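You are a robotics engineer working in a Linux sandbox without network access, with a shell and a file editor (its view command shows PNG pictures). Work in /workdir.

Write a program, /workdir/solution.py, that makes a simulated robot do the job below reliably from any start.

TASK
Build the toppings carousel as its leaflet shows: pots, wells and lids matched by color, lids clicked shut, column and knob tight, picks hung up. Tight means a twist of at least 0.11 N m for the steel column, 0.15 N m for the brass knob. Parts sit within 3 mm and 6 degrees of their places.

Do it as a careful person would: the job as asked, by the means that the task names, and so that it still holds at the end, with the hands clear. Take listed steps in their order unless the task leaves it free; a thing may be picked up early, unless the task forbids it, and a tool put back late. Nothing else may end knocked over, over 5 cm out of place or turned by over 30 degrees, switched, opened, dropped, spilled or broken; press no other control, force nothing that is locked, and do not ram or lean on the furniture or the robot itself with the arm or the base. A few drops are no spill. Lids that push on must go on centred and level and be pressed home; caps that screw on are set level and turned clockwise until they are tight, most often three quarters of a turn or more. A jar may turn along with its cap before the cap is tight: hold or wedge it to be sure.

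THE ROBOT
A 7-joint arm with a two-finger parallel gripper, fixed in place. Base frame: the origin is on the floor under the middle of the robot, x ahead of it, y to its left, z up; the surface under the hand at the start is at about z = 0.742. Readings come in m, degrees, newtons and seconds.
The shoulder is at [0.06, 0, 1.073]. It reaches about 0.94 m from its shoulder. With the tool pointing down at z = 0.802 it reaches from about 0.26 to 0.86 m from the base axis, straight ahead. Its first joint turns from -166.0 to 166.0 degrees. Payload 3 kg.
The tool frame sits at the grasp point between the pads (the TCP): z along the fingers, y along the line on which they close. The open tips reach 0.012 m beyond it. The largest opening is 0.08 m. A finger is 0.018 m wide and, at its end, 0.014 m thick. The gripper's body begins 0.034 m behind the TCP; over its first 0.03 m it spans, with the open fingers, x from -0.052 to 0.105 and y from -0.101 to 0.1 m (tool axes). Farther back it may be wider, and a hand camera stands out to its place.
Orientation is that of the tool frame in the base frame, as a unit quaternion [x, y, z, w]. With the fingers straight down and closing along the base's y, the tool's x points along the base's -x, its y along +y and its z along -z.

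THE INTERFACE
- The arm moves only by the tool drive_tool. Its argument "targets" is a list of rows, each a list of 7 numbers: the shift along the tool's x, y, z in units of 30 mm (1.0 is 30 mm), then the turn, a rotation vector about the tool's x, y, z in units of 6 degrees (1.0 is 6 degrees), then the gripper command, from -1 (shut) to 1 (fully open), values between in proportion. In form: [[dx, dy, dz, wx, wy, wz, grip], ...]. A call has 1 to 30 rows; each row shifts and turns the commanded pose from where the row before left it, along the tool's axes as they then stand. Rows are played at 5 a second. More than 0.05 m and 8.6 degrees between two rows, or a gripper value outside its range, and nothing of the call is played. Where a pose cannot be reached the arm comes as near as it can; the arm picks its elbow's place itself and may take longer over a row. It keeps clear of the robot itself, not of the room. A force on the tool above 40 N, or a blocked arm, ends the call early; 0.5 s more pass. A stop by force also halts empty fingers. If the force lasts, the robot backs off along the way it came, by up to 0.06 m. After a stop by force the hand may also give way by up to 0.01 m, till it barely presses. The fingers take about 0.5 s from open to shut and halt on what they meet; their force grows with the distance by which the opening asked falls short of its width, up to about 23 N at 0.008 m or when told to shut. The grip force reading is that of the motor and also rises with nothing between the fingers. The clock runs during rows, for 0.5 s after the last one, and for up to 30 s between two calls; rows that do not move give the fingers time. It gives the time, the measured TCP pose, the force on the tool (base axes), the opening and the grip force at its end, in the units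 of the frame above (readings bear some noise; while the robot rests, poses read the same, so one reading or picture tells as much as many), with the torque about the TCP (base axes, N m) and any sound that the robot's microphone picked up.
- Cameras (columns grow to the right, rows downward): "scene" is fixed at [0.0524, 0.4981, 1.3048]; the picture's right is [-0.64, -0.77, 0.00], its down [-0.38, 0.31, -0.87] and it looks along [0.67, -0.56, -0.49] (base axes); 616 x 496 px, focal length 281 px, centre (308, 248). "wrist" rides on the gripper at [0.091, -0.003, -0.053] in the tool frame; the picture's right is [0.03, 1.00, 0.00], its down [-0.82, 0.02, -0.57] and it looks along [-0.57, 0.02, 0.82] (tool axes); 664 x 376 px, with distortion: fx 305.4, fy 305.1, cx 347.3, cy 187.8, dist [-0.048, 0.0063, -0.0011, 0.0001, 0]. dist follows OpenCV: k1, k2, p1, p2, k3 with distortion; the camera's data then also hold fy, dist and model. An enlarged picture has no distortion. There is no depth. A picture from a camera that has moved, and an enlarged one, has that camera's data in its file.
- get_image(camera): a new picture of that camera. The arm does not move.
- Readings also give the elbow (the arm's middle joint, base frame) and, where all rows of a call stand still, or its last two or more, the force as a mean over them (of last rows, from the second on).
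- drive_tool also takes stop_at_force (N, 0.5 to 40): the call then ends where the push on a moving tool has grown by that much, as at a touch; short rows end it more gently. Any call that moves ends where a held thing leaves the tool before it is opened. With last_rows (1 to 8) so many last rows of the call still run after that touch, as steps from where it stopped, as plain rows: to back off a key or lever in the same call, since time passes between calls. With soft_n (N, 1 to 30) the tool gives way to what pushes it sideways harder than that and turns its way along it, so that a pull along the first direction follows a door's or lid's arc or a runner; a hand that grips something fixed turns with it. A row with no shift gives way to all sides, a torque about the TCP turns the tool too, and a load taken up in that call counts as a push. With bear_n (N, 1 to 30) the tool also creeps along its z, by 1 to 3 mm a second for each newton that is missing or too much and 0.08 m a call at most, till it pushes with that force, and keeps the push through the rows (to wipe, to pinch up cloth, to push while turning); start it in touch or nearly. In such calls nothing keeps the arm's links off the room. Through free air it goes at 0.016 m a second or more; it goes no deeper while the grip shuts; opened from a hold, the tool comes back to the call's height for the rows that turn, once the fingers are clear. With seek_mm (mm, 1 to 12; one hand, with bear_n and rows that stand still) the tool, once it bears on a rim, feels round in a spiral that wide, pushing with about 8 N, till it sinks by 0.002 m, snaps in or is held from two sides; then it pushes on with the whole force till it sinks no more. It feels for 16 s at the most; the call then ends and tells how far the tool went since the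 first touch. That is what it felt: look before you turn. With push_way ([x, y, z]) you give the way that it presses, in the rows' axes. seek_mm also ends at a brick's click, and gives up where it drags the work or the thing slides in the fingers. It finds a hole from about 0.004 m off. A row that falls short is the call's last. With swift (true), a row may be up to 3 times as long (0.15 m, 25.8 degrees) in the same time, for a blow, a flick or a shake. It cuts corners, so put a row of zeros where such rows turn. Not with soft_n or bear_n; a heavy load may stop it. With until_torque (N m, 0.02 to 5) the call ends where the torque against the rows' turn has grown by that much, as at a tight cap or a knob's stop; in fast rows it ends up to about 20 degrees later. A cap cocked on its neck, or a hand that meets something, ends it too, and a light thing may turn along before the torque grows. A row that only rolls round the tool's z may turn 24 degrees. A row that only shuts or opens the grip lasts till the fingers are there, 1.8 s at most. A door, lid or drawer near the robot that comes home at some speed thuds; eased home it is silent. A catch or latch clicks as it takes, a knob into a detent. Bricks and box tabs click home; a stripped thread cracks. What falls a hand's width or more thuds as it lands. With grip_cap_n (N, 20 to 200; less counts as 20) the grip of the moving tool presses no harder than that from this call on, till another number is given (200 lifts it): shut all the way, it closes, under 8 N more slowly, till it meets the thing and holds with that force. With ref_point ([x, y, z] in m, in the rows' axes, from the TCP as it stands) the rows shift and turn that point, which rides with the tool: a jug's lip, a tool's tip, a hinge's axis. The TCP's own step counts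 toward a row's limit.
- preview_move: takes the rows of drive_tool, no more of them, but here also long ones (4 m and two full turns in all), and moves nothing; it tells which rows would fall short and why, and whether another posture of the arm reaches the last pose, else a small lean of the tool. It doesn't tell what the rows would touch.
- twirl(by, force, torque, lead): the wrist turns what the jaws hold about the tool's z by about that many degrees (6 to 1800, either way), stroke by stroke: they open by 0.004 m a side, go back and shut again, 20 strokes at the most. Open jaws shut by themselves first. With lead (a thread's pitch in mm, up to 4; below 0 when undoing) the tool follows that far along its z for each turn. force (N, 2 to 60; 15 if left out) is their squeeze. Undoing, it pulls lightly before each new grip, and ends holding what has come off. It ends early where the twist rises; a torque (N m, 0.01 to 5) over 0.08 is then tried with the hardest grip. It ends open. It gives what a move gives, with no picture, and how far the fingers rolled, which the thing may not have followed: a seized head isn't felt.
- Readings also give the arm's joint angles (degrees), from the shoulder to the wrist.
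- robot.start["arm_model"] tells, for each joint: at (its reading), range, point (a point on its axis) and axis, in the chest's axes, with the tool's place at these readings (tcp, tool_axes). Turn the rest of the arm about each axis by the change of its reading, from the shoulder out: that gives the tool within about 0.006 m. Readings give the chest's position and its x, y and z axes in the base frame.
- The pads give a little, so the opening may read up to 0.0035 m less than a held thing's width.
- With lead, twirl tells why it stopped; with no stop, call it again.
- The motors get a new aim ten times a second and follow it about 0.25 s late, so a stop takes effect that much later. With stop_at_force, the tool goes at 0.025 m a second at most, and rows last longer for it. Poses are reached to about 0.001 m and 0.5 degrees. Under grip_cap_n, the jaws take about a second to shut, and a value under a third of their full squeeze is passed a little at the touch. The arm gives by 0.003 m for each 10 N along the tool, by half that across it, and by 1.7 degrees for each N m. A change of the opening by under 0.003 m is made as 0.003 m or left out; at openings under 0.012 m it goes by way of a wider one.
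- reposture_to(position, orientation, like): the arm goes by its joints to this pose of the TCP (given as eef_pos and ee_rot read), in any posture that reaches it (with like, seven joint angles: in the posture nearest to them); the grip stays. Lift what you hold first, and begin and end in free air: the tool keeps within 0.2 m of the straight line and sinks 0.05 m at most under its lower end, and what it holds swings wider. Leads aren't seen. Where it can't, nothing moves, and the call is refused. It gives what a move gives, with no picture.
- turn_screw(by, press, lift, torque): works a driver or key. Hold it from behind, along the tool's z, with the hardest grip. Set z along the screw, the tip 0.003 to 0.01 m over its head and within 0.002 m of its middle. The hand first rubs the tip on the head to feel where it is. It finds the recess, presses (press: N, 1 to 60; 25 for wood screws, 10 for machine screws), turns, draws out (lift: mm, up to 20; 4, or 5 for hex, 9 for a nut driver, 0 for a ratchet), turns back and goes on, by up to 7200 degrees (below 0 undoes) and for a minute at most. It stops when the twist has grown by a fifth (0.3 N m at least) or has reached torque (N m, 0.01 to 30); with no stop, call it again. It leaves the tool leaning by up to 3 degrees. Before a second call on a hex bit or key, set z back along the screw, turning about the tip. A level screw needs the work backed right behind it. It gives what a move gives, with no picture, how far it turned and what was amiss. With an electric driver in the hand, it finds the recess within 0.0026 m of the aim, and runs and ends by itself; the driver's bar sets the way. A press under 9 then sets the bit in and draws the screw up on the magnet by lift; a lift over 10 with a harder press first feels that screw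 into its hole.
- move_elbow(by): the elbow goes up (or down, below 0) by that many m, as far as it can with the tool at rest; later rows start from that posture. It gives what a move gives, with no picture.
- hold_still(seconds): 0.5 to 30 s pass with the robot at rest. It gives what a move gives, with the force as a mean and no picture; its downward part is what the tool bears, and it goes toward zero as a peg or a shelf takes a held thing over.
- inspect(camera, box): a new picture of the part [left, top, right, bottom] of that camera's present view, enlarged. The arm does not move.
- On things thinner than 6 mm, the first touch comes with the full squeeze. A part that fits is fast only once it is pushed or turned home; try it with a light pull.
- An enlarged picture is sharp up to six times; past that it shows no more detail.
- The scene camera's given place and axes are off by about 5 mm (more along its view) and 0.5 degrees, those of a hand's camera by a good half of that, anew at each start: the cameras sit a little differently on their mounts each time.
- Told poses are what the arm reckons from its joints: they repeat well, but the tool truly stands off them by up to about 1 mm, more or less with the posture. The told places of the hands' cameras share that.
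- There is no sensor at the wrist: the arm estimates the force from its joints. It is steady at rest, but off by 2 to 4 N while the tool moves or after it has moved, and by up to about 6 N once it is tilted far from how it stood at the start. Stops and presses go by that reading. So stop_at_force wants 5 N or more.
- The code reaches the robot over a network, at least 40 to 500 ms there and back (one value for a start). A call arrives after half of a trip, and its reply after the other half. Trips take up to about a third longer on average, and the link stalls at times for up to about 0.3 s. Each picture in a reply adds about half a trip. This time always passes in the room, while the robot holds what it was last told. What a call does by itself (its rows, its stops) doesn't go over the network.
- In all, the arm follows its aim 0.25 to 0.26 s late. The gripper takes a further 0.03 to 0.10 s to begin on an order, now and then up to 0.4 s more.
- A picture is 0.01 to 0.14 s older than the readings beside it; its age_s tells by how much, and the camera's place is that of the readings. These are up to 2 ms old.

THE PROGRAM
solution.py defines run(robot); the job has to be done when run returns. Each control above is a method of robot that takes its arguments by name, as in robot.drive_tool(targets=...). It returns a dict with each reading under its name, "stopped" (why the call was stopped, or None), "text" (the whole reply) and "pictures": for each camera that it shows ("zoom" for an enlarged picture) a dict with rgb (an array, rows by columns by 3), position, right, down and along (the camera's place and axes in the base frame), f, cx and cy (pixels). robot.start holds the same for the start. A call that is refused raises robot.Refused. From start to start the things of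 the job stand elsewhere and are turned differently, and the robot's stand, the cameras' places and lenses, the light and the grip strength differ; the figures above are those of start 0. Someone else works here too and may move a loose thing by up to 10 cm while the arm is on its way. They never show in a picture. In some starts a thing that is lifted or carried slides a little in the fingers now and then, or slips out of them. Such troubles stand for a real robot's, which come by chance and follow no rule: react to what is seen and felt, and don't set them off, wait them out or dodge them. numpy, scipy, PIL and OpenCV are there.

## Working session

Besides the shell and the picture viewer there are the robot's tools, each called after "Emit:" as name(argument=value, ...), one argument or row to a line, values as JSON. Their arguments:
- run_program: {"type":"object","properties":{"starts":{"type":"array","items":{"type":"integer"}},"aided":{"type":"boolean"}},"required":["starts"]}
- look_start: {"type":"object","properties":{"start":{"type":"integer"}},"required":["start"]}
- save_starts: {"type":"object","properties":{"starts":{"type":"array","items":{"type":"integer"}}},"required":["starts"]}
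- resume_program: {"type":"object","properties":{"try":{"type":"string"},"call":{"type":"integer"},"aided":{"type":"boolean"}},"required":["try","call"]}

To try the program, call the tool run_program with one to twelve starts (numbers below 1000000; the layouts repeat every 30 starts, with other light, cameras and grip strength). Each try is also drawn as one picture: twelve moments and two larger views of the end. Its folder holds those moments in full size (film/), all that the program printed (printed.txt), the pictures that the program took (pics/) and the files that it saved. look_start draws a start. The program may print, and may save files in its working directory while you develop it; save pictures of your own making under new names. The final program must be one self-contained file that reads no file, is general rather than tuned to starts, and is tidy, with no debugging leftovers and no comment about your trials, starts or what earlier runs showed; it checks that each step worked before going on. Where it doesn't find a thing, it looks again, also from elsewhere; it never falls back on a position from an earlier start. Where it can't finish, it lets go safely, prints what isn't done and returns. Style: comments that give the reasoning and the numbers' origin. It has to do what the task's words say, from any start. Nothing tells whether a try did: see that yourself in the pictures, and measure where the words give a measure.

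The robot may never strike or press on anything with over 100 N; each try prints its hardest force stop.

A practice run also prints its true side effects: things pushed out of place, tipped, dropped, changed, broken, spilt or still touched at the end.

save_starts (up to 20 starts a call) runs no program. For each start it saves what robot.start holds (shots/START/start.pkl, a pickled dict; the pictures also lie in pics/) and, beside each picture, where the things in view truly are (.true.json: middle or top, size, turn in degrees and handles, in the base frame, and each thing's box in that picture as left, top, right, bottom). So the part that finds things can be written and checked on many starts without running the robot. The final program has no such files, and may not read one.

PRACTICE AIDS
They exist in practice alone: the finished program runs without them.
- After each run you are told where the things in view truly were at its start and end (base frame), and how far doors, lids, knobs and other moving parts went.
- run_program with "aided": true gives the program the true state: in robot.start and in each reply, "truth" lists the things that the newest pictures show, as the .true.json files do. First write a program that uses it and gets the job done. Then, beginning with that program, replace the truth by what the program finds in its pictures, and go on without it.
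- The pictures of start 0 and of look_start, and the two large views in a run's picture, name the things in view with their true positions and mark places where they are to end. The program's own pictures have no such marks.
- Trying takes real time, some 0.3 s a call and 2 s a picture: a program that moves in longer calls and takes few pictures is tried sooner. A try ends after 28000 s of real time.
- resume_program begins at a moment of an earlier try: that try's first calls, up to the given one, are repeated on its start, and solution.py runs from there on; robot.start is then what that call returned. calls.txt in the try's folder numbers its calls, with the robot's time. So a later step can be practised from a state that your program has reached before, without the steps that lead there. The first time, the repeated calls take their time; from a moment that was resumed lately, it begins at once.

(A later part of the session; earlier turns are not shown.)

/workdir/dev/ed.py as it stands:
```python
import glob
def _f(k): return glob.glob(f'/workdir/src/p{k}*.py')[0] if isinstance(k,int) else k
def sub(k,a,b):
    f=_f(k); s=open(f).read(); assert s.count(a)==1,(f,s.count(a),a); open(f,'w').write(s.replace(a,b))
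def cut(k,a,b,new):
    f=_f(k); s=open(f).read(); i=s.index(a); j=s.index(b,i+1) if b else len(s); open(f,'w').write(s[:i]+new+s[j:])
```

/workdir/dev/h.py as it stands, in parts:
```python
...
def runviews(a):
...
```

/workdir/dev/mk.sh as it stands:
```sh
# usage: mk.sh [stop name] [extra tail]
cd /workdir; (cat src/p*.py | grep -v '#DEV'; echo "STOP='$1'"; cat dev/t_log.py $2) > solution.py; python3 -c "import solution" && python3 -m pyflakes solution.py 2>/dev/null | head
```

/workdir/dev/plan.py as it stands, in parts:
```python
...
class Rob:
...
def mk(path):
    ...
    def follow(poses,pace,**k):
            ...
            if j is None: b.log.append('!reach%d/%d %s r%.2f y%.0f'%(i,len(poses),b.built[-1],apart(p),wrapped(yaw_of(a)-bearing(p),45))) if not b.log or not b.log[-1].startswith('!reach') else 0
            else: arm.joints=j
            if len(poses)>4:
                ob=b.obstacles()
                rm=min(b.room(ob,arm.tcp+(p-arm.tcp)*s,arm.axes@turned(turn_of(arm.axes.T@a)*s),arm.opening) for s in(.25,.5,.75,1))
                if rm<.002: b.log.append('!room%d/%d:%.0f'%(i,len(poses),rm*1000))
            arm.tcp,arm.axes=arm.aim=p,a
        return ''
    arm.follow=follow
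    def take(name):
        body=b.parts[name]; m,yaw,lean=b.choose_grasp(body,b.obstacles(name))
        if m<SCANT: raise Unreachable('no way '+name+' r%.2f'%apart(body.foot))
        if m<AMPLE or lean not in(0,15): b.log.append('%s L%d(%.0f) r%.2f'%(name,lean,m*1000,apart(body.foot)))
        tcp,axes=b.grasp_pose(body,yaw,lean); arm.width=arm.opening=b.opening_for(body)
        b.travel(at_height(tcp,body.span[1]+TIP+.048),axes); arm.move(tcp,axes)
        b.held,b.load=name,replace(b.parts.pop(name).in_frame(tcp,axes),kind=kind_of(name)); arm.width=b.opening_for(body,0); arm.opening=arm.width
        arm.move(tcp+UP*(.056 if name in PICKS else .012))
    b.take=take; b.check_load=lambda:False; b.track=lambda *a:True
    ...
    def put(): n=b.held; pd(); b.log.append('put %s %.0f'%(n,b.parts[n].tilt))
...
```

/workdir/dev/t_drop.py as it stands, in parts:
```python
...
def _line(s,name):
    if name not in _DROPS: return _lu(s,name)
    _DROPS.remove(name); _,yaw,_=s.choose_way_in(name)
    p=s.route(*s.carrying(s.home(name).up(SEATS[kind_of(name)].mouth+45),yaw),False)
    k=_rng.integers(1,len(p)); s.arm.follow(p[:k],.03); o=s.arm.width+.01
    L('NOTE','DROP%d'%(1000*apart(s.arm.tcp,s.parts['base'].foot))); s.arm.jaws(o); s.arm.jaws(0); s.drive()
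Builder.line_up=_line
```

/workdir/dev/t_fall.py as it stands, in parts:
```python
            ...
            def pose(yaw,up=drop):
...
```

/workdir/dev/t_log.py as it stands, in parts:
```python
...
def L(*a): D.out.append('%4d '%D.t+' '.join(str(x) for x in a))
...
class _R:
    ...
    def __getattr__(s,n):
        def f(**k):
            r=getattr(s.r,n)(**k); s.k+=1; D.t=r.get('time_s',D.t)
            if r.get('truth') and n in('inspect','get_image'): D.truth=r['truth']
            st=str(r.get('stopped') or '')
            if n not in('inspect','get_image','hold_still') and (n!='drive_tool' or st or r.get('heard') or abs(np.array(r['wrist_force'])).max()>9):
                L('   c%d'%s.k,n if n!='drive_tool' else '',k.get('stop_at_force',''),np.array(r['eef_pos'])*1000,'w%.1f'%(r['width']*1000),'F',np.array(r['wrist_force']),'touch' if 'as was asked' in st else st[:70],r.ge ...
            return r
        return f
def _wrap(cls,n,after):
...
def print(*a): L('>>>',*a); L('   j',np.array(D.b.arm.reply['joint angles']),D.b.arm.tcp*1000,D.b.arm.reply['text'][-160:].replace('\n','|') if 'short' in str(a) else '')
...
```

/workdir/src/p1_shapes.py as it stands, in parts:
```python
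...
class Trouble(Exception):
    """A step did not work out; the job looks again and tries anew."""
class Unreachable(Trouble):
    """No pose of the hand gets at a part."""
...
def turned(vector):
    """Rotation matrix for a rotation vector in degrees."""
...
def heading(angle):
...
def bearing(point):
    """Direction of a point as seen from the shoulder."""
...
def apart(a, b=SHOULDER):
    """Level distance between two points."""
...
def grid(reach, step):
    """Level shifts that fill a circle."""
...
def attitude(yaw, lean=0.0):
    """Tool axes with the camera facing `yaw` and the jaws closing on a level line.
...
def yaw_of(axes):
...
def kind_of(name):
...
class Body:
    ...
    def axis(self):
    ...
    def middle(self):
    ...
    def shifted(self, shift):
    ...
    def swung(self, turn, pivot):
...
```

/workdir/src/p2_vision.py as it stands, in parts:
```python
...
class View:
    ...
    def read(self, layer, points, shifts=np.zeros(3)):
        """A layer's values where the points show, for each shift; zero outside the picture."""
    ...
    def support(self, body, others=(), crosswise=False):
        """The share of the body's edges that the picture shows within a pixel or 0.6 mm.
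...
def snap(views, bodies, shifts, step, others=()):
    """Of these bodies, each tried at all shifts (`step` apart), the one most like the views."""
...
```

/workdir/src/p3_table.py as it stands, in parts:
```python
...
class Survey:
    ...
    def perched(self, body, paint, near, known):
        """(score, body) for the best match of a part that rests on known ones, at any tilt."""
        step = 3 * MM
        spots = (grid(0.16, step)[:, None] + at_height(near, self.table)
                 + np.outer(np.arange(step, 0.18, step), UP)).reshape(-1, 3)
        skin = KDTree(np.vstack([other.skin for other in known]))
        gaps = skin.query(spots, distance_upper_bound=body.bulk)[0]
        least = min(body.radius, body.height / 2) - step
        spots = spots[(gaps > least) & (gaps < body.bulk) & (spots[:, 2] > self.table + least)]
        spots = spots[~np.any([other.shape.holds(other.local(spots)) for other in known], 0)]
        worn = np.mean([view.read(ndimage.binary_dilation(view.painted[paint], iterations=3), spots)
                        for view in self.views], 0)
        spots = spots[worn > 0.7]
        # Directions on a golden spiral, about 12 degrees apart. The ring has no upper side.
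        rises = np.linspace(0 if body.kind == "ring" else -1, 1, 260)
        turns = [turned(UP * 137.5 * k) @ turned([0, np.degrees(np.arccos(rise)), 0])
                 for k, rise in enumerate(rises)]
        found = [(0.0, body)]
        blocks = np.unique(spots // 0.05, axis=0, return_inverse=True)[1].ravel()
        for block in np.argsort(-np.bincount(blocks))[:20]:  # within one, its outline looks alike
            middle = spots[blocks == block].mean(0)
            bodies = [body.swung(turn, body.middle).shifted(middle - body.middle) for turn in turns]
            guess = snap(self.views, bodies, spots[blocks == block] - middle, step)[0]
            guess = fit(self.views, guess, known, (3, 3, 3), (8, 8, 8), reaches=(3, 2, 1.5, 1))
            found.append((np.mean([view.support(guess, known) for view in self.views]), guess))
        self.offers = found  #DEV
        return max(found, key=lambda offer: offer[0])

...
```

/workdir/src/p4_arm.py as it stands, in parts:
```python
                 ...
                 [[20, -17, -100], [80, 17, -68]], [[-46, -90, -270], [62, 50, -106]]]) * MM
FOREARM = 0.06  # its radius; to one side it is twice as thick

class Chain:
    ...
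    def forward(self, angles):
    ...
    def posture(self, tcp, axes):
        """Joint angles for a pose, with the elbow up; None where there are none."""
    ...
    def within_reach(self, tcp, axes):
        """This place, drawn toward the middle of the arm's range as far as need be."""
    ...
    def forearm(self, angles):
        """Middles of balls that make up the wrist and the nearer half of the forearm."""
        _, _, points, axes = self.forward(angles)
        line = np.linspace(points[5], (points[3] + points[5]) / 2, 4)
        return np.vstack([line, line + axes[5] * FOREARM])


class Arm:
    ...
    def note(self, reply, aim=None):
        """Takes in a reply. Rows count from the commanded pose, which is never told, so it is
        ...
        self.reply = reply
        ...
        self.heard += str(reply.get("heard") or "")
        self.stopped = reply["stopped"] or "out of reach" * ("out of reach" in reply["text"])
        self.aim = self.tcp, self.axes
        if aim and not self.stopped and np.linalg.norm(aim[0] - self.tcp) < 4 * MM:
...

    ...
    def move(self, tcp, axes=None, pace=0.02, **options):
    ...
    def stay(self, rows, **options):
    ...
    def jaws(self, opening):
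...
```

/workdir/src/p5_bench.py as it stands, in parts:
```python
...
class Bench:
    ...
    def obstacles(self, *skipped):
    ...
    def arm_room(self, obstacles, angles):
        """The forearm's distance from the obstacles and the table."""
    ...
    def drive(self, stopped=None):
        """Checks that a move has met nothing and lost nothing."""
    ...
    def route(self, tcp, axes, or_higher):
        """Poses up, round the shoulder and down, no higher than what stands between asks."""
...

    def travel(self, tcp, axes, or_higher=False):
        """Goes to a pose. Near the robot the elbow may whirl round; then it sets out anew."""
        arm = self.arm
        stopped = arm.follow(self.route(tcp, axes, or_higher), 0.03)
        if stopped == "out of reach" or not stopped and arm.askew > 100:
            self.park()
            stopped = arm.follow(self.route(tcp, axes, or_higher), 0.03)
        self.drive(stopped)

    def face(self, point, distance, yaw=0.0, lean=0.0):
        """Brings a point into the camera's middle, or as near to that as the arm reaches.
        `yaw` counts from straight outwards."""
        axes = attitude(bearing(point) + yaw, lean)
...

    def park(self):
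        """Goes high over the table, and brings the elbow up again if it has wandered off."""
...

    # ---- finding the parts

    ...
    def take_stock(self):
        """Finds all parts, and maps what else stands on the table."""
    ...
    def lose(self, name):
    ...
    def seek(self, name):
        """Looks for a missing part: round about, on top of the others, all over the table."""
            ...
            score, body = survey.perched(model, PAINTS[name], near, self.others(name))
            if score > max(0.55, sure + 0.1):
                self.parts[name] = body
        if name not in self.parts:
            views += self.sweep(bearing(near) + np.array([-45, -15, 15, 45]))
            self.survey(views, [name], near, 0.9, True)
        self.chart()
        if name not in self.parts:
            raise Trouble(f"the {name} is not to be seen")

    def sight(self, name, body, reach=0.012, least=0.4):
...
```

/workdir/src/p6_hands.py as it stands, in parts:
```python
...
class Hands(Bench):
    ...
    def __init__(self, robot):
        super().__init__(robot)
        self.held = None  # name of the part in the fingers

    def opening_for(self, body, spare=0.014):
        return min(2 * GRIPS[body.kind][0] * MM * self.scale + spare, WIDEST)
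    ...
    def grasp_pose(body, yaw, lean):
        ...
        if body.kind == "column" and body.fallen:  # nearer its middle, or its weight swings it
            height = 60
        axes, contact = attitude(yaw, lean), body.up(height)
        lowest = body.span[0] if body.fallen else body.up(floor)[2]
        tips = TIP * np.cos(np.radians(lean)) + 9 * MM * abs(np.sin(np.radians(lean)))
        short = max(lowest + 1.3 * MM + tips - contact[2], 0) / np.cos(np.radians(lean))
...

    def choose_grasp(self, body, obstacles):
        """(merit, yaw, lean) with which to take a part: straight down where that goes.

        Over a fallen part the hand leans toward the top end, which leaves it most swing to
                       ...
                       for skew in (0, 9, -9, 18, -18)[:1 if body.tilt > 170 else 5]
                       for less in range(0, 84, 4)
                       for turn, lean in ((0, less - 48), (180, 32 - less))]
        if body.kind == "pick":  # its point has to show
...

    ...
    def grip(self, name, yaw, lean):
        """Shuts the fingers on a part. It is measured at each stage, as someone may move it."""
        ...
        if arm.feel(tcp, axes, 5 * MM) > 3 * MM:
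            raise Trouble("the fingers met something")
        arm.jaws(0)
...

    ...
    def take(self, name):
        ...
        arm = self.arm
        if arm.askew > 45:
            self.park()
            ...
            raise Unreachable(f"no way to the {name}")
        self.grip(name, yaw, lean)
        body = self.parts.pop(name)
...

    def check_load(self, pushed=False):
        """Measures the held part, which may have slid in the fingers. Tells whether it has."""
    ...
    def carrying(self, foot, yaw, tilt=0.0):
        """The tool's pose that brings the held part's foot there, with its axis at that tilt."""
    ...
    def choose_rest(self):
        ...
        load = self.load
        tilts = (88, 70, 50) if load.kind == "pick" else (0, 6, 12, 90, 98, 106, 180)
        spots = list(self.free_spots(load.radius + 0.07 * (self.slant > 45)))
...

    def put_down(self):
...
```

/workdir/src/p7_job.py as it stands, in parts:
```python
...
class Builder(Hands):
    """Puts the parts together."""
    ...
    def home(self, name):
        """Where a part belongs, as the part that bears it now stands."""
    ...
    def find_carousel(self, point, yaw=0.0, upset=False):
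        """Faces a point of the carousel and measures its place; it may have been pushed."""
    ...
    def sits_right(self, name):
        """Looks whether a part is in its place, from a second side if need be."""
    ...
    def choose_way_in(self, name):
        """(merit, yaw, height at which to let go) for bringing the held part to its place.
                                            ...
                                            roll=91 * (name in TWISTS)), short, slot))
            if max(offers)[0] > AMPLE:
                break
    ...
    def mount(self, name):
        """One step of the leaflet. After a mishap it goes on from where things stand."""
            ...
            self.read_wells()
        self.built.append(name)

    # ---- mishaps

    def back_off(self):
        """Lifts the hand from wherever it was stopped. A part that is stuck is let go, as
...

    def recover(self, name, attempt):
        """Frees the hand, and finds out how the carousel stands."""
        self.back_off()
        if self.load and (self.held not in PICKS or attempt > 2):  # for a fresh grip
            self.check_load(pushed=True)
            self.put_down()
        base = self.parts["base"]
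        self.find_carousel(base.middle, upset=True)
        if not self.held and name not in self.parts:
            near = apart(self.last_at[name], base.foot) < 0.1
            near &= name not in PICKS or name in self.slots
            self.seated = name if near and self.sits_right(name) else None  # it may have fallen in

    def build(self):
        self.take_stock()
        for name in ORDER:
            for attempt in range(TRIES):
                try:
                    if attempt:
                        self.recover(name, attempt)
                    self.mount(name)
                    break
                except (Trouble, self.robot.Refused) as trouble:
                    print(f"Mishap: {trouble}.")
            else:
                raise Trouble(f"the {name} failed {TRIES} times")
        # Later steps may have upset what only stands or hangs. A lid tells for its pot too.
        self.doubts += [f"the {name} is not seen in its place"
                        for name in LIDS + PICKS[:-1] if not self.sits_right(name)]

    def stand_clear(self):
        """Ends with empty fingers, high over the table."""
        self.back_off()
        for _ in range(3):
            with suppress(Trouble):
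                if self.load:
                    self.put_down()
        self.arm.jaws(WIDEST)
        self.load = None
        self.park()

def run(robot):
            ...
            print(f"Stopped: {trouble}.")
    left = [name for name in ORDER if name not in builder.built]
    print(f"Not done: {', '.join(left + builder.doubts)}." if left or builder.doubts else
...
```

Emit:
resume_program(
  try="026_start126",
  call=713,
)

```text
start 126: the program ran to its end; ended at 1222 s after 1 calls; force stops 0; side effects: carousel post is still touched; carousel knob was dropped, not set down; picture: runs/027_start126/film.png
truly, at the start (base frame, m): carousel base middle [0.65, 0.203, 0.775], turned 118.0 degrees; brass ring middle [0.441, -0.042, 0.745], turned 178.0 degrees; bamboo turntable middle [0.762, 0.41, 0.756], turned -82.0 degrees; pick hanger middle [0.716, -0.13, 0.747], turned -27.0 degrees; red topping pot middle [0.612, 0.488, 0.765], turned 131.0 degrees; blue topping pot middle [0.554, 0.367, 0.765], turned 106.0 degrees; green topping pot middle [0.416, 0.349, 0.765], turned 8.0 degrees; yellow topping pot middle [0.563, 0.543, 0.765], turned -176.0 degrees; purple topping pot middle [0.468, 0.292, 0.765], turned 72.0 degrees; fruit pick middle [0.783, -0.034, 0.789], turned -5.0 degrees; fruit pick middle [0.797, -0.078, 0.789], turned 155.0 degrees; fruit pick middle [0.812, -0.121, 0.789], turned -153.0 degrees; steel column middle [0.792, 0.15, 0.796], turned 99.0 degrees; brass knob middle [0.812, 0.233, 0.752], turned 101.0 degrees; red pot lid middle [0.457, 0.107, 0.746], turned 115.0 degrees; blue pot lid middle [0.487, 0.024, 0.746], turned 49.0 degrees
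truly, at the end (base frame, m): carousel base middle [0.652, 0.202, 0.775], turned 115.0 degrees; bamboo turntable middle [0.651, 0.2, 0.784], turned -109.0 degrees; pick hanger middle [0.652, 0.202, 0.897], turned 28.0 degrees; red topping pot middle [0.594, 0.221, 0.8], turned 44.0 degrees; blue topping pot middle [0.614, 0.153, 0.8], turned 91.0 degrees; purple topping pot middle [0.652, 0.263, 0.8], turned -157.0 degrees; fruit pick middle [0.783, -0.034, 0.789], turned -5.0 degrees; fruit pick middle [0.797, -0.078, 0.789], turned 155.0 degrees; fruit pick middle [0.812, -0.121, 0.789], turned -153.0 degrees; steel column middle [0.652, 0.202, 0.858], turned 123.0 degrees; brass knob middle [0.743, 0.1, 0.752], turned 156.0 degrees; red pot lid middle [0.594, 0.221, 0.824], turned 127.0 degrees; blue pot lid middle [0.614, 0.153, 0.824], turned 131.0 degrees; yellow pot lid middle [0.71, 0.219, 0.824], turned -157.0 degrees; purple pot lid middle [0.652, 0.263, 0.824], turned -154.0 degrees; pick block middle [0.797, -0.078, 0.768], turned -72.0 degrees
time_s: 1221.3
eef_pos: [0.7465, 0.0993, 0.7596]
ee_rot: [0.79, -0.614, 0.004, -0.001]
wrist_force: [-2.6, 1.5, -1.5]
torque: [-0.31, -0.49, 0.09]
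width: 0.0372
gripper_force: 0.1
joint angles: [17.8, 51.5, -10.9, 89.5, 12.9, 39.9, -103.3]
elbow: [0.3481, 0.0761, 1.2062]
joints allow a turn about the tool's z of: [240.0, -140.0]
the forearm leant on something, up to 22 N
chest position: [-0.0007, -0.0002, 1.073]
chest axes: [[1.0, 0.0, 0.0008], [0.0, 1.0, 0.0002], [-0.0008, -0.0002, 1.0]]
```

```bash
cd /workdir && ls runs/027_start126/pics runs/027_start126/film | head -20; python3 -c "
from PIL import Image
im=Image.open('runs/027_start126/film.png'); print(im.size); w,h=im.size; im.crop((0,int(h*.55),w,h)).resize((1200,int(1200*h*.45/w))).save('/tmp/a.png')"
```

```text
runs/027_start126/film:
00_0s.png
01_46s.png
02_79s.png
03_137s.png
04_180s.png
05_257s.png
06_416s.png
07_576s.png
08_712s.png
09_975s.png
10_1142s.png
11_1222s.png

runs/027_start126/pics:
765_scene.json
765_scene.png
(1280, 1000)
```

View /tmp/a.png

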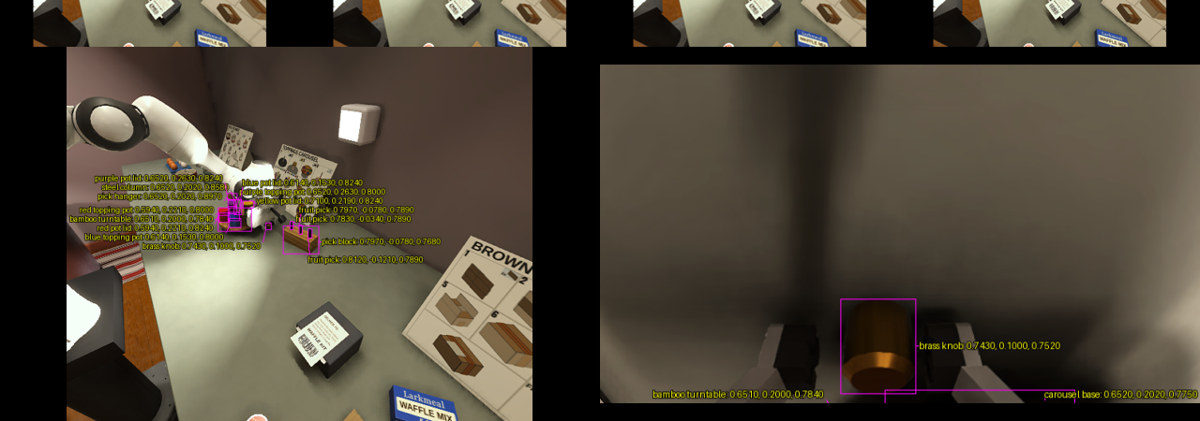

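```bash
cd /workdir && cat > /tmp/k.py <<'E'
__name__='x'; exec(open('/workdir/dev/plan.py').read())
b=mk('/workdir/runs/026_start126/state14.pkl'); ch=b.arm.chain
j=np.array([17.8, 51.5, -10.9, 89.5, 12.9, 39.9, -103.3]); top=b.parts['column'].up(111)
tcp,ax,P,A=ch.forward(j); print(tcp,top); print(P*1000)
jp=ch.posture(tcp,ax); ob=b.obstacles('knob')
for q in (j,jp):
    _,_,P,A=ch.forward(q); d=top-P[5]; print(q,'lat %.3f along %.3f perp %.3f'%(d@A[5],d@A[4],d@np.cross(A[4],A[5])),b.arm_room(ob,q))
E
python3 /tmp/k.py; cat runs/025_*/log.txt | grep -a DONE | sed 's/.*j \[//; s/\]//' | awk '{a=$3<0?-$3:$3; h[int(a/10)]++} END{for(i=0;i<10;i++) printf "%d:%d ",i*10,h[i]}'
```

```text
[0.75 0.1  0.76] [0.65 0.2  0.91]
[[  59.9    -0.2  1072.9 ]
 [  59.9    -0.2  1072.9 ]
 [ 295.39   75.4  1269.65]
 [ 348.2    75.93 1206.23]
 [ 657.33   99.08  965.11]
 [ 657.33   99.08  965.11]
 [ 746.    100.28  858.72]]
[  17.8   51.5  -10.9   89.5   12.9   39.9 -103.3] lat 0.103 along 0.036 perp -0.036 0.004753417720068737
[  8.33  50.74   0.    89.75  -0.41  39.17 -95.69] lat 0.114 along 0.045 perp -0.024 0.012953734160749408
0:52 10:40 20:18 30:18 40:10 50:7 60:1 70:0 80:0 90:0 
```

```bash
cd /workdir && cat > solution.py <<'E'
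def run(robot):
    print([l for l in robot.start["text"].split("\n") if ':' not in l or 'angles' in l])
    robot.drive_tool(targets=[[0,0,-.5,0,0,0,.5]])
    for k in range(2):
        try: r=robot.move_elbow(by=0.3)
        except robot.Refused as e: print('refused',e); continue
        print([l for l in r["text"].split("\n") if l.split(':')[0] not in ('ee_rot','wrist_force','torque','width','gripper_force','chest position','chest axes')])
E
```

```text
(no output)
```

Emit:
resume_program(
  try="026_start126",
  call=713,
)

```text
start 126: the program ran to its end; ended at 1224 s after 3 calls; force stops 0; side effects: the hand isn't clear of carousel green pot; carousel knob was dropped, not set down; picture: runs/028_start126/film.png
truly, at the start (base frame, m): carousel base middle [0.65, 0.203, 0.775], turned 118.0 degrees; brass ring middle [0.441, -0.042, 0.745], turned 178.0 degrees; bamboo turntable middle [0.762, 0.41, 0.756], turned -82.0 degrees; pick hanger middle [0.716, -0.13, 0.747], turned -27.0 degrees; red topping pot middle [0.612, 0.488, 0.765], turned 131.0 degrees; blue topping pot middle [0.554, 0.367, 0.765], turned 106.0 degrees; green topping pot middle [0.416, 0.349, 0.765], turned 8.0 degrees; yellow topping pot middle [0.563, 0.543, 0.765], turned -176.0 degrees; purple topping pot middle [0.468, 0.292, 0.765], turned 72.0 degrees; fruit pick middle [0.783, -0.034, 0.789], turned -5.0 degrees; fruit pick middle [0.797, -0.078, 0.789], turned 155.0 degrees; fruit pick middle [0.812, -0.121, 0.789], turned -153.0 degrees; steel column middle [0.792, 0.15, 0.796], turned 99.0 degrees; brass knob middle [0.812, 0.233, 0.752], turned 101.0 degrees; red pot lid middle [0.457, 0.107, 0.746], turned 115.0 degrees; blue pot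 lid middle [0.487, 0.024, 0.746], turned 49.0 degrees
truly, at the end (base frame, m): carousel base middle [0.652, 0.202, 0.775], turned 115.0 degrees; bamboo turntable middle [0.651, 0.2, 0.784], turned -109.0 degrees; pick hanger middle [0.652, 0.202, 0.897], turned 28.0 degrees; red topping pot middle [0.594, 0.221, 0.8], turned 44.0 degrees; blue topping pot middle [0.614, 0.153, 0.8], turned 91.0 degrees; green topping pot middle [0.686, 0.151, 0.8], turned -32.0 degrees; purple topping pot middle [0.652, 0.263, 0.8], turned -157.0 degrees; fruit pick middle [0.783, -0.034, 0.789], turned -5.0 degrees; fruit pick middle [0.797, -0.078, 0.789], turned 155.0 degrees; fruit pick middle [0.812, -0.121, 0.789], turned -153.0 degrees; steel column middle [0.652, 0.202, 0.858], turned 123.0 degrees; brass knob middle [0.743, 0.1, 0.752], turned 156.0 degrees; red pot lid middle [0.594, 0.221, 0.824], turned 127.0 degrees; blue pot lid middle [0.614, 0.153, 0.824], turned 131.0 degrees; yellow pot lid middle [0.71, 0.219, 0.824], turned -157.0 degrees; purple pot lid middle [0.652, 0.263, 0.824], turned -154.0 degrees
['joint angles: [17.8, 51.5, -10.9, 89.5, 12.9, 39.9, -103.3]', 'the forearm leant on something, up to 22 N']
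['time_s: 1223.0', 'eef_pos: [0.7439, 0.0983, 0.7684]', 'joint angles: [17.8, 50.0, -11.0, 90.5, 12.6, 40.9, -103.2]', 'elbow: [0.345, 0.0752, 1.214]', 'out of reach, approached as far as the arm can: row 1']
['time_s: 1224.0', 'eef_pos: [0.7438, 0.0983, 0.7684]', 'joint angles: [17.8, 50.0, -11.0, 90.5, 12.6, 40.9, -103.2]', 'elbow: [0.345, 0.0752, 1.214]', 'out of reach, approached as far as the arm can: row 1']
```

Emit:
resume_program(
  try="026_start126",
  call=333,
)

```text
start 126: the program ran to its end; ended at 634 s after 3 calls; force stops 0; side effects: the hand isn't clear of carousel purple pot; picture: runs/029_start126/film.png
truly, at the start (base frame, m): carousel base middle [0.65, 0.203, 0.775], turned 118.0 degrees; brass ring middle [0.441, -0.042, 0.745], turned 178.0 degrees; bamboo turntable middle [0.762, 0.41, 0.756], turned -82.0 degrees; pick hanger middle [0.716, -0.13, 0.747], turned -27.0 degrees; red topping pot middle [0.612, 0.488, 0.765], turned 131.0 degrees; blue topping pot middle [0.554, 0.367, 0.765], turned 106.0 degrees; green topping pot middle [0.416, 0.349, 0.765], turned 8.0 degrees; yellow topping pot middle [0.563, 0.543, 0.765], turned -176.0 degrees; purple topping pot middle [0.468, 0.292, 0.765], turned 72.0 degrees; fruit pick middle [0.783, -0.034, 0.789], turned -5.0 degrees; fruit pick middle [0.797, -0.078, 0.789], turned 155.0 degrees; fruit pick middle [0.812, -0.121, 0.789], turned -153.0 degrees; steel column middle [0.792, 0.15, 0.796], turned 99.0 degrees; brass knob middle [0.812, 0.233, 0.752], turned 101.0 degrees; red pot lid middle [0.457, 0.107, 0.746], turned 115.0 degrees; blue pot lid middle [0.487, 0.024, 0.746], turned 49.0 degrees
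truly, at the end (base frame, m): bamboo turntable middle [0.651, 0.2, 0.784], turned -110.0 degrees; pick hanger middle [0.716, -0.13, 0.747], turned -27.0 degrees; red topping pot middle [0.595, 0.222, 0.8], turned 44.0 degrees; blue topping pot middle [0.613, 0.154, 0.8], turned 89.0 degrees; green topping pot middle [0.686, 0.15, 0.8], turned -33.0 degrees; yellow topping pot middle [0.711, 0.218, 0.8], turned -133.0 degrees; purple topping pot middle [0.487, 0.346, 0.765], turned 31.0 degrees; fruit pick middle [0.783, -0.034, 0.789], turned -5.0 degrees; fruit pick middle [0.797, -0.078, 0.789], turned 155.0 degrees; fruit pick middle [0.812, -0.121, 0.789], turned -153.0 degrees; steel column middle [0.651, 0.202, 0.858], turned 123.0 degrees; brass knob middle [0.764, 0.07, 0.752], turned 143.0 degrees; red pot lid middle [0.457, 0.107, 0.746], turned 115.0 degrees; blue pot lid middle [0.487, 0.024, 0.746], turned 49.0 degrees; green pot lid middle [0.669, -0.054, 0.746], turned -79.0 degrees; yellow pot lid middle [0.685, 0.043, 0.746], turned 171.0 degrees
['joint angles: [48.3, 39.3, 2.4, 115.4, -66.3, 55.9, -30.5]']
['time_s: 633.1', 'eef_pos: [0.4763, 0.3547, 0.7687]', 'joint angles: [48.9, 37.9, 3.2, 116.0, -65.2, 57.0, -31.0]', 'elbow: [0.227, 0.198, 1.2721]', 'out of reach, approached as far as the arm can: row 1']
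['time_s: 634.1', 'eef_pos: [0.4763, 0.3547, 0.7686]', 'joint angles: [48.9, 37.9, 3.2, 116.0, -65.2, 57.0, -31.0]', 'elbow: [0.227, 0.198, 1.2721]', 'out of reach, approached as far as the arm can: row 1']
```

```bash
cd /workdir && cat > /tmp/k.py <<'E'
exec(open('/workdir/dev/h.py').read())
import collections,re
R=collections.defaultdict(list)
for d in sorted(glob.glob('/workdir/runs/02[356]_*'))[int(sys.argv[1])::2]:
    run=d.split('/')[-1]
    for v in runviews(run):
        b=v.body
        if v.tag in('load','sv') or b.kind not in('lid','knob','hanger') or abs(b.axis[2])<.99 or b.middle[2]>.775: continue
        s=v.support(b,v.others)
        if s<.4: continue
        o=fit([v],b.swung(turned([180,0,0]),b.middle),v.others); t=v.support(o,v.others)
        R[b.kind,round(b.tilt)].append((round(t-s,2),round(s,2),run[:3]+run[9:],v.n))
for k,x in R.items(): print(k,len(x),np.median([a[0] for a in x]),sorted(x)[::-1][:5])
E
(python3 /tmp/k.py 0 & python3 /tmp/k.py 1; wait); python3 dev/t_perch.py 026_start123:45
```

```text
('lid', 0) 134 -0.37 [(-0.21, 0.88, '025115', 136), (-0.24, 0.89, '025115', 108), (-0.25, 0.87, '025115', 10), (-0.26, 0.81, '023102', 24), (-0.26, 0.67, '025109', 115)]
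('hanger', 0) 26 -0.64 [(-0.51, 0.94, '026130', 165), (-0.53, 0.82, '025109', 124), (-0.57, 0.94, '023104', 132), (-0.58, 0.9, '023102', 149), (-0.59, 0.84, '026123', 20)]
('knob', 0) 48 -0.25 [(-0.11, 0.94, '026130', 183), (-0.12, 0.92, '023107', 149), (-0.15, 0.94, '02391', 19), (-0.15, 0.93, '026126', 193), (-0.15, 0.93, '026126', 10)]
('hanger', 0) 24 -0.64 [(-0.55, 0.9, '025121', 142), (-0.57, 0.91, '025121', 143), (-0.58, 0.94, '02392', 120), (-0.58, 0.91, '026129', 10), (-0.59, 0.96, '025116', 139)]
('knob', 0) 46 -0.23 [(-0.09, 0.98, '025121', 29), (-0.12, 0.94, '025124', 133), (-0.12, 0.91, '025103', 10), (-0.14, 0.96, '026129', 162), (-0.15, 0.94, '025121', 151)]
('lid', 0) 140 -0.36 [(0.23, 0.63, '026127', 103), (0.21, 0.62, '026127', 181), (0.2, 0.61, '026127', 207), (0.2, 0.6, '026127', 155), (0.17, 0.64, '026127', 233)]
('knob', 180) 2 -0.155 [(-0.13, 0.71, '023101', 161), (-0.18, 0.75, '023101', 162)]
('lid', 180) 12 -0.335 [(-0.26, 0.97, '026125', 182), (-0.27, 0.96, '026125', 149), (-0.31, 0.96, '026125', 204), (-0.31, 0.96, '026125', 171), (-0.32, 0.98, '026125', 160)]
026_start123:45 column 40s 0.37 [600.88  25.16 849.23] tilt 17 [0.37 0.35 0.28 0.28 0.27 0.24] 21 [0.56 0.3  0.3  0.31]
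```

```bash
cd /workdir && cat > /tmp/e.py <<'E'
exec(open('/workdir/dev/ed.py').read())
cut(3,'''            middle = spots[blocks == block].mean(0)''','''            guess = fit(self.views''','''            guess, middle = body, spots[blocks == block].mean(0)
            for swings in (turns, map(turned, grid(12, 3))):
                bodies = [guess.swung(swing, guess.middle).shifted(middle - guess.middle)
                          for swing in swings]
                guess = snap(self.views, bodies, spots[blocks == block] - middle, step)[0]
''')
sub(4,'''        return np.vstack([line, line + axes[5] * FOREARM])''','''        return np.vstack([line + axes[5] * bulge for bulge in (0, 0.045, 0.09)])''')
sub(4,'FOREARM = 0.06  # its radius; to one side it is twice as thick','FOREARM = 0.06  # its radius; to one side it bulges out 0.09 further')
sub(4,'''        self.stopped = reply["stopped"] or "out of reach" * ("out of reach" in reply["text"])
''','''        remarks = [remark for remark in ("arm leant on", "out of reach") if remark in reply["text"]]
        self.stopped = reply["stopped"] or ", ".join(remarks)
''')
cut(5,'''    def travel(self''','''    def face(''','''    def travel(self, tcp, axes, or_higher=False):
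        """Goes to a pose. Where the elbow has whirled round on the way, or has wandered while
        the forearm has little room, the arm sets out anew."""
        arm = self.arm
        stopped = arm.follow(self.route(tcp, axes, or_higher), 0.03)
        cramped = self.arm_room(self.obstacles() + 0.06 * UP, arm.joints) < 0  # as it sinks on
        if stopped == "out of reach" or not stopped and arm.askew > (5 if cramped else 100):
            self.park(bearing(tcp), yaw_of(axes))
            stopped = arm.follow(self.route(tcp, axes, or_higher), 0.03)
        self.drive(stopped)

''')
cut(5,'''    def park(self''','''    # ---- finding''','''    def park(self, way, yaw):
        """Goes high over the table in that direction, and brings the elbow up again.
        At 0.6 m out the upper arm leans ahead, so that the elbow stays where it is put."""
        arm, now = self.arm, bearing(self.arm.tcp)
        here, there = (SHOULDER + heading(a) * 0.6 + UP * (self.table + 0.35) for a in (now, way))
        self.drive(arm.follow(self.route(here, attitude(now), True), 0.03))
        like = arm.chain.posture(there, attitude(yaw))
        if like is not None:
            self.drive(arm.note(self.robot.reposture_to(
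                position=there.tolist(), like=like.tolist(),
                orientation=Rotation.from_matrix(attitude(yaw)).as_quat().tolist())))

''')
cut(6,'''        if arm.askew > 45:''','''        self.grip(name, yaw, lean)''','''        merit, yaw, lean = self.choose_grasp(self.parts[name], self.obstacles(name),
                                             1.0 if name in self.bumped else AMPLE)
        if merit < SCANT:
            raise Unreachable(f"no way to the {name}")
        if arm.askew > 45:
            self.park(bearing(self.parts[name].foot), yaw)
''')
sub(6,'''    def choose_grasp(self, body, obstacles):
        """(merit, yaw, lean) with which to take a part: straight down where that goes.
''','''    def choose_grasp(self, body, obstacles, enough=AMPLE):
        """(merit, yaw, lean) with which to take a part: the handiest lean that is good `enough`.
''')
sub(6,'''            if max(offers)[0] > AMPLE:''','''            if max(offers)[0] > enough:''')
sub(6,'''        self.held = None  # name of the part in the fingers
''','''        self.held = None     # name of the part in the fingers
        self.bumped = set()  # parts at which the hand met something; they get the roomiest grip
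''')
sub(6,'''            raise Trouble("the fingers met something")''','''            self.bumped.add(name)
            raise Trouble("the hand met something")''')
sub(6,'''            height = 60
''','''            height = 60
        if body.kind == "pot" and body.tilt > 135:  # nearer its bottom, or that meets the palm
            height = 18
''')
sub(6,'''(0, less - 48), (180, 32 - less))]''','''(0, less - 52), (180, 32 - less))]''')
sub(6,'range(0, 84, 4)','range(0, 85, 4)')
sub(6,'(0, 6, 12, 90, 98, 106, 180)','(0, 6, 12, 90, 92, 94, 98, 106, 180)')
sub(6,'''        self.parts[name] = body
        return apart''','''        self.parts[name] = body
        if body.kind in ("lid", "knob") and abs(body.axis[2]) > 0.99:  # from afar, ends look alike
            view, others = self.last_view, self.others(name)
            reverse = fit([view], body.swung(turned([180, 0, 0]), body.middle), others)
            if view.support(reverse, others) > view.support(body, others) + 0.05:
                self.parts[name] = reverse
                raise Trouble(f"the {name} lies the other way up")
        return apart''')
cut(7,'''    def recover(self''','''        # Later steps may have''','''    def recover(self, name, attempt):
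        """Frees the hand, and finds out how everything stands."""
        self.back_off()
        if self.load and (self.held not in PICKS or attempt > 2):  # for a fresh grip
            self.check_load(pushed=True)
            self.put_down()
        self.find_carousel(self.parts["base"].middle, upset=True)
        view = self.last_view
        for pot, lid in zip(POTS, LIDS):  # a falling part may knock a pot out of its well
            if (pot in self.built and lid not in (*self.built, self.seated) and not self.held
                    and view.support(self.parts[pot], self.others(pot)) < 0.3
                    and not self.sits_right(pot)):
                self.built.remove(pot)
                self.lose(pot)
        if not self.held and name not in self.parts:
            near = apart(self.last_at[name], self.parts["base"].foot) < 0.1
            there = near and (name not in PICKS or name in self.slots) and self.sits_right(name)
            # What has fallen into its place is put in anew, but for the ring, which is too deep.
            self.seated = name if there and name in (self.seated, "ring") else None
        for part in ORDER:
            if part not in self.parts and not self.held:
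                self.seek(part)

    @property
    def left(self):
        return [name for name in ORDER if name not in self.built]

    def build(self):
        self.take_stock()
        mishaps, upset = [], False
        while self.left:
            try:
                if upset:
                    self.recover(mishaps[-1], mishaps.count(mishaps[-1]))
                upset, name = False, self.left[0]
                self.mount(name)
            except (Trouble, self.robot.Refused) as trouble:
                print(f"Mishap: {trouble}.")
                mishaps, upset = mishaps + [name], True
                if mishaps.count(name) == TRIES:
                    raise Trouble(f"the {name} failed {TRIES} times") from None
''')
sub(7,'''        self.built.append(name)
''','''        self.built.append(name)
        self.seated = None
''')
sub(7,'''        self.park()
''','''        self.park(bearing(self.arm.tcp), bearing(self.arm.tcp))
''')
cut(7,'''    left = [name for name in ORDER if name not in builder''',None,'''    undone = builder.left + builder.doubts
    print(f"Not done: {', '.join(undone)}." if undone else "The carousel is built.")
''')
sub('/workdir/dev/t_log.py','''            return r
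        return f''','''            for l in r.get('text','').split('\\n'):
                if 'leant' in l or 'rammed' in l or 'struck' in l: L('NOTE','LEANT',l)
            return r
        return f''')
sub('/workdir/dev/t_drop.py','s.arm.jaws(o); s.arm.jaws(0); s.drive()','s.arm.jaws(o); s.arm.stay(3); s.arm.move(s.arm.tcp+UP*.05); s.arm.jaws(0); s.drive()')
sub('/workdir/dev/plan.py',"    arm.follow=follow\n","    arm.follow=follow; arm.askew=0\n")
E
python3 /tmp/e.py; python3 dev/t_perch.py 026_start123:45 & python3 dev/plan.py 025_ 2>&1 | cut -c1-330; wait
```

```text
026_start123:45 column 112s 0.52 [596.69  25.15 850.43] tilt 24 [0.52 0.32 0.29 0.28 0.26 0.26] 21 [0.61 0.52 0.48 0.47]
start103 59s put knob 0; turntable L12(14) r0.80; hanger L12(14) r0.30
start109 54s turntable L22(14) r0.85; first pick L12(3) r0.82
start113 43s put blue pot 0; put yellow lid 0; turntable L30(13) r0.87; !reach16/18 ring r0.57 y-8
start114 47s ring L12(10) r0.30; put green pot 0; put knob 0; turntable L12(14) r0.81; knob L0(2) r0.73
start115 46s put red lid 0; put green lid 0; put column 0; knob L12(14) r0.80; put knob 0; turntable L-40(12) r0.88; blue lid L22(12) r0.84; purple lid L22(13) r0.86
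start116 37s put column 0; put blue lid 0; knob L12(11) r0.81; put knob 0; turntable L12(14) r0.80
start119 44s put blue lid 0; turntable L30(14) r0.88; purple lid L22(12) r0.84
start121 42s put blue lid 0; put column 0; knob L-40(4) r0.76; put knob 0; turntable L12(14) r0.80
start122 46s 
start124 35s put knob 0; turntable L22(14) r0.84
start128 35s turntable L22(14) r0.85; !reach0/1 ring r0.49 y11
```

```bash
cd /workdir && cat > /tmp/e.py <<'E'
exec(open('/workdir/dev/ed.py').read())
sub(5,'score > max(0.55, sure + 0.1)','score > max(0.5, sure + 0.1)')
E
python3 /tmp/e.py; cat > dev/t_drop.py <<'E'

_rng=np.random.default_rng()
_DROPS=list(_rng.permutation(['ring','turntable','column',_rng.choice(POTS),_rng.choice(LIDS),'hanger','knob','knob',_rng.choice(PICKS),_rng.choice(PICKS)])[:4])
_lu=Builder.line_up
def _line(s,name):
    if name not in _DROPS: return _lu(s,name)
    _DROPS.remove(name); _,yaw,_=s.choose_way_in(name)
    p=s.route(*s.carrying(s.home(name).up(SEATS[kind_of(name)].mouth+45),yaw),False)
    k=min(int(2+_rng.exponential(7)),27); R=s.robot
    class X:
        def drive_tool(_,targets):
            j=min(k,len(targets)-1); t=targets[:j+3]
            for r in t[j:]: r[6]=min(2*(s.arm.width+.012)/WIDEST-1,1)
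            return dict(R.drive_tool(targets=t),stopped='x')
    s.arm.robot=X(); s.arm.follow(p,.03); s.arm.robot=R; s.arm.opening=s.arm.width
    L('NOTE','DROP%d'%(1000*apart(s.arm.tcp,s.parts['base'].foot))); s.arm.move(s.arm.chain.within_reach(s.arm.tcp+UP*.05,s.arm.axes)); s.arm.jaws(0); s.drive()
Builder.line_up=_line
E
bash dev/mk.sh "" dev/t_drop.py
```

```text
(no output)
```

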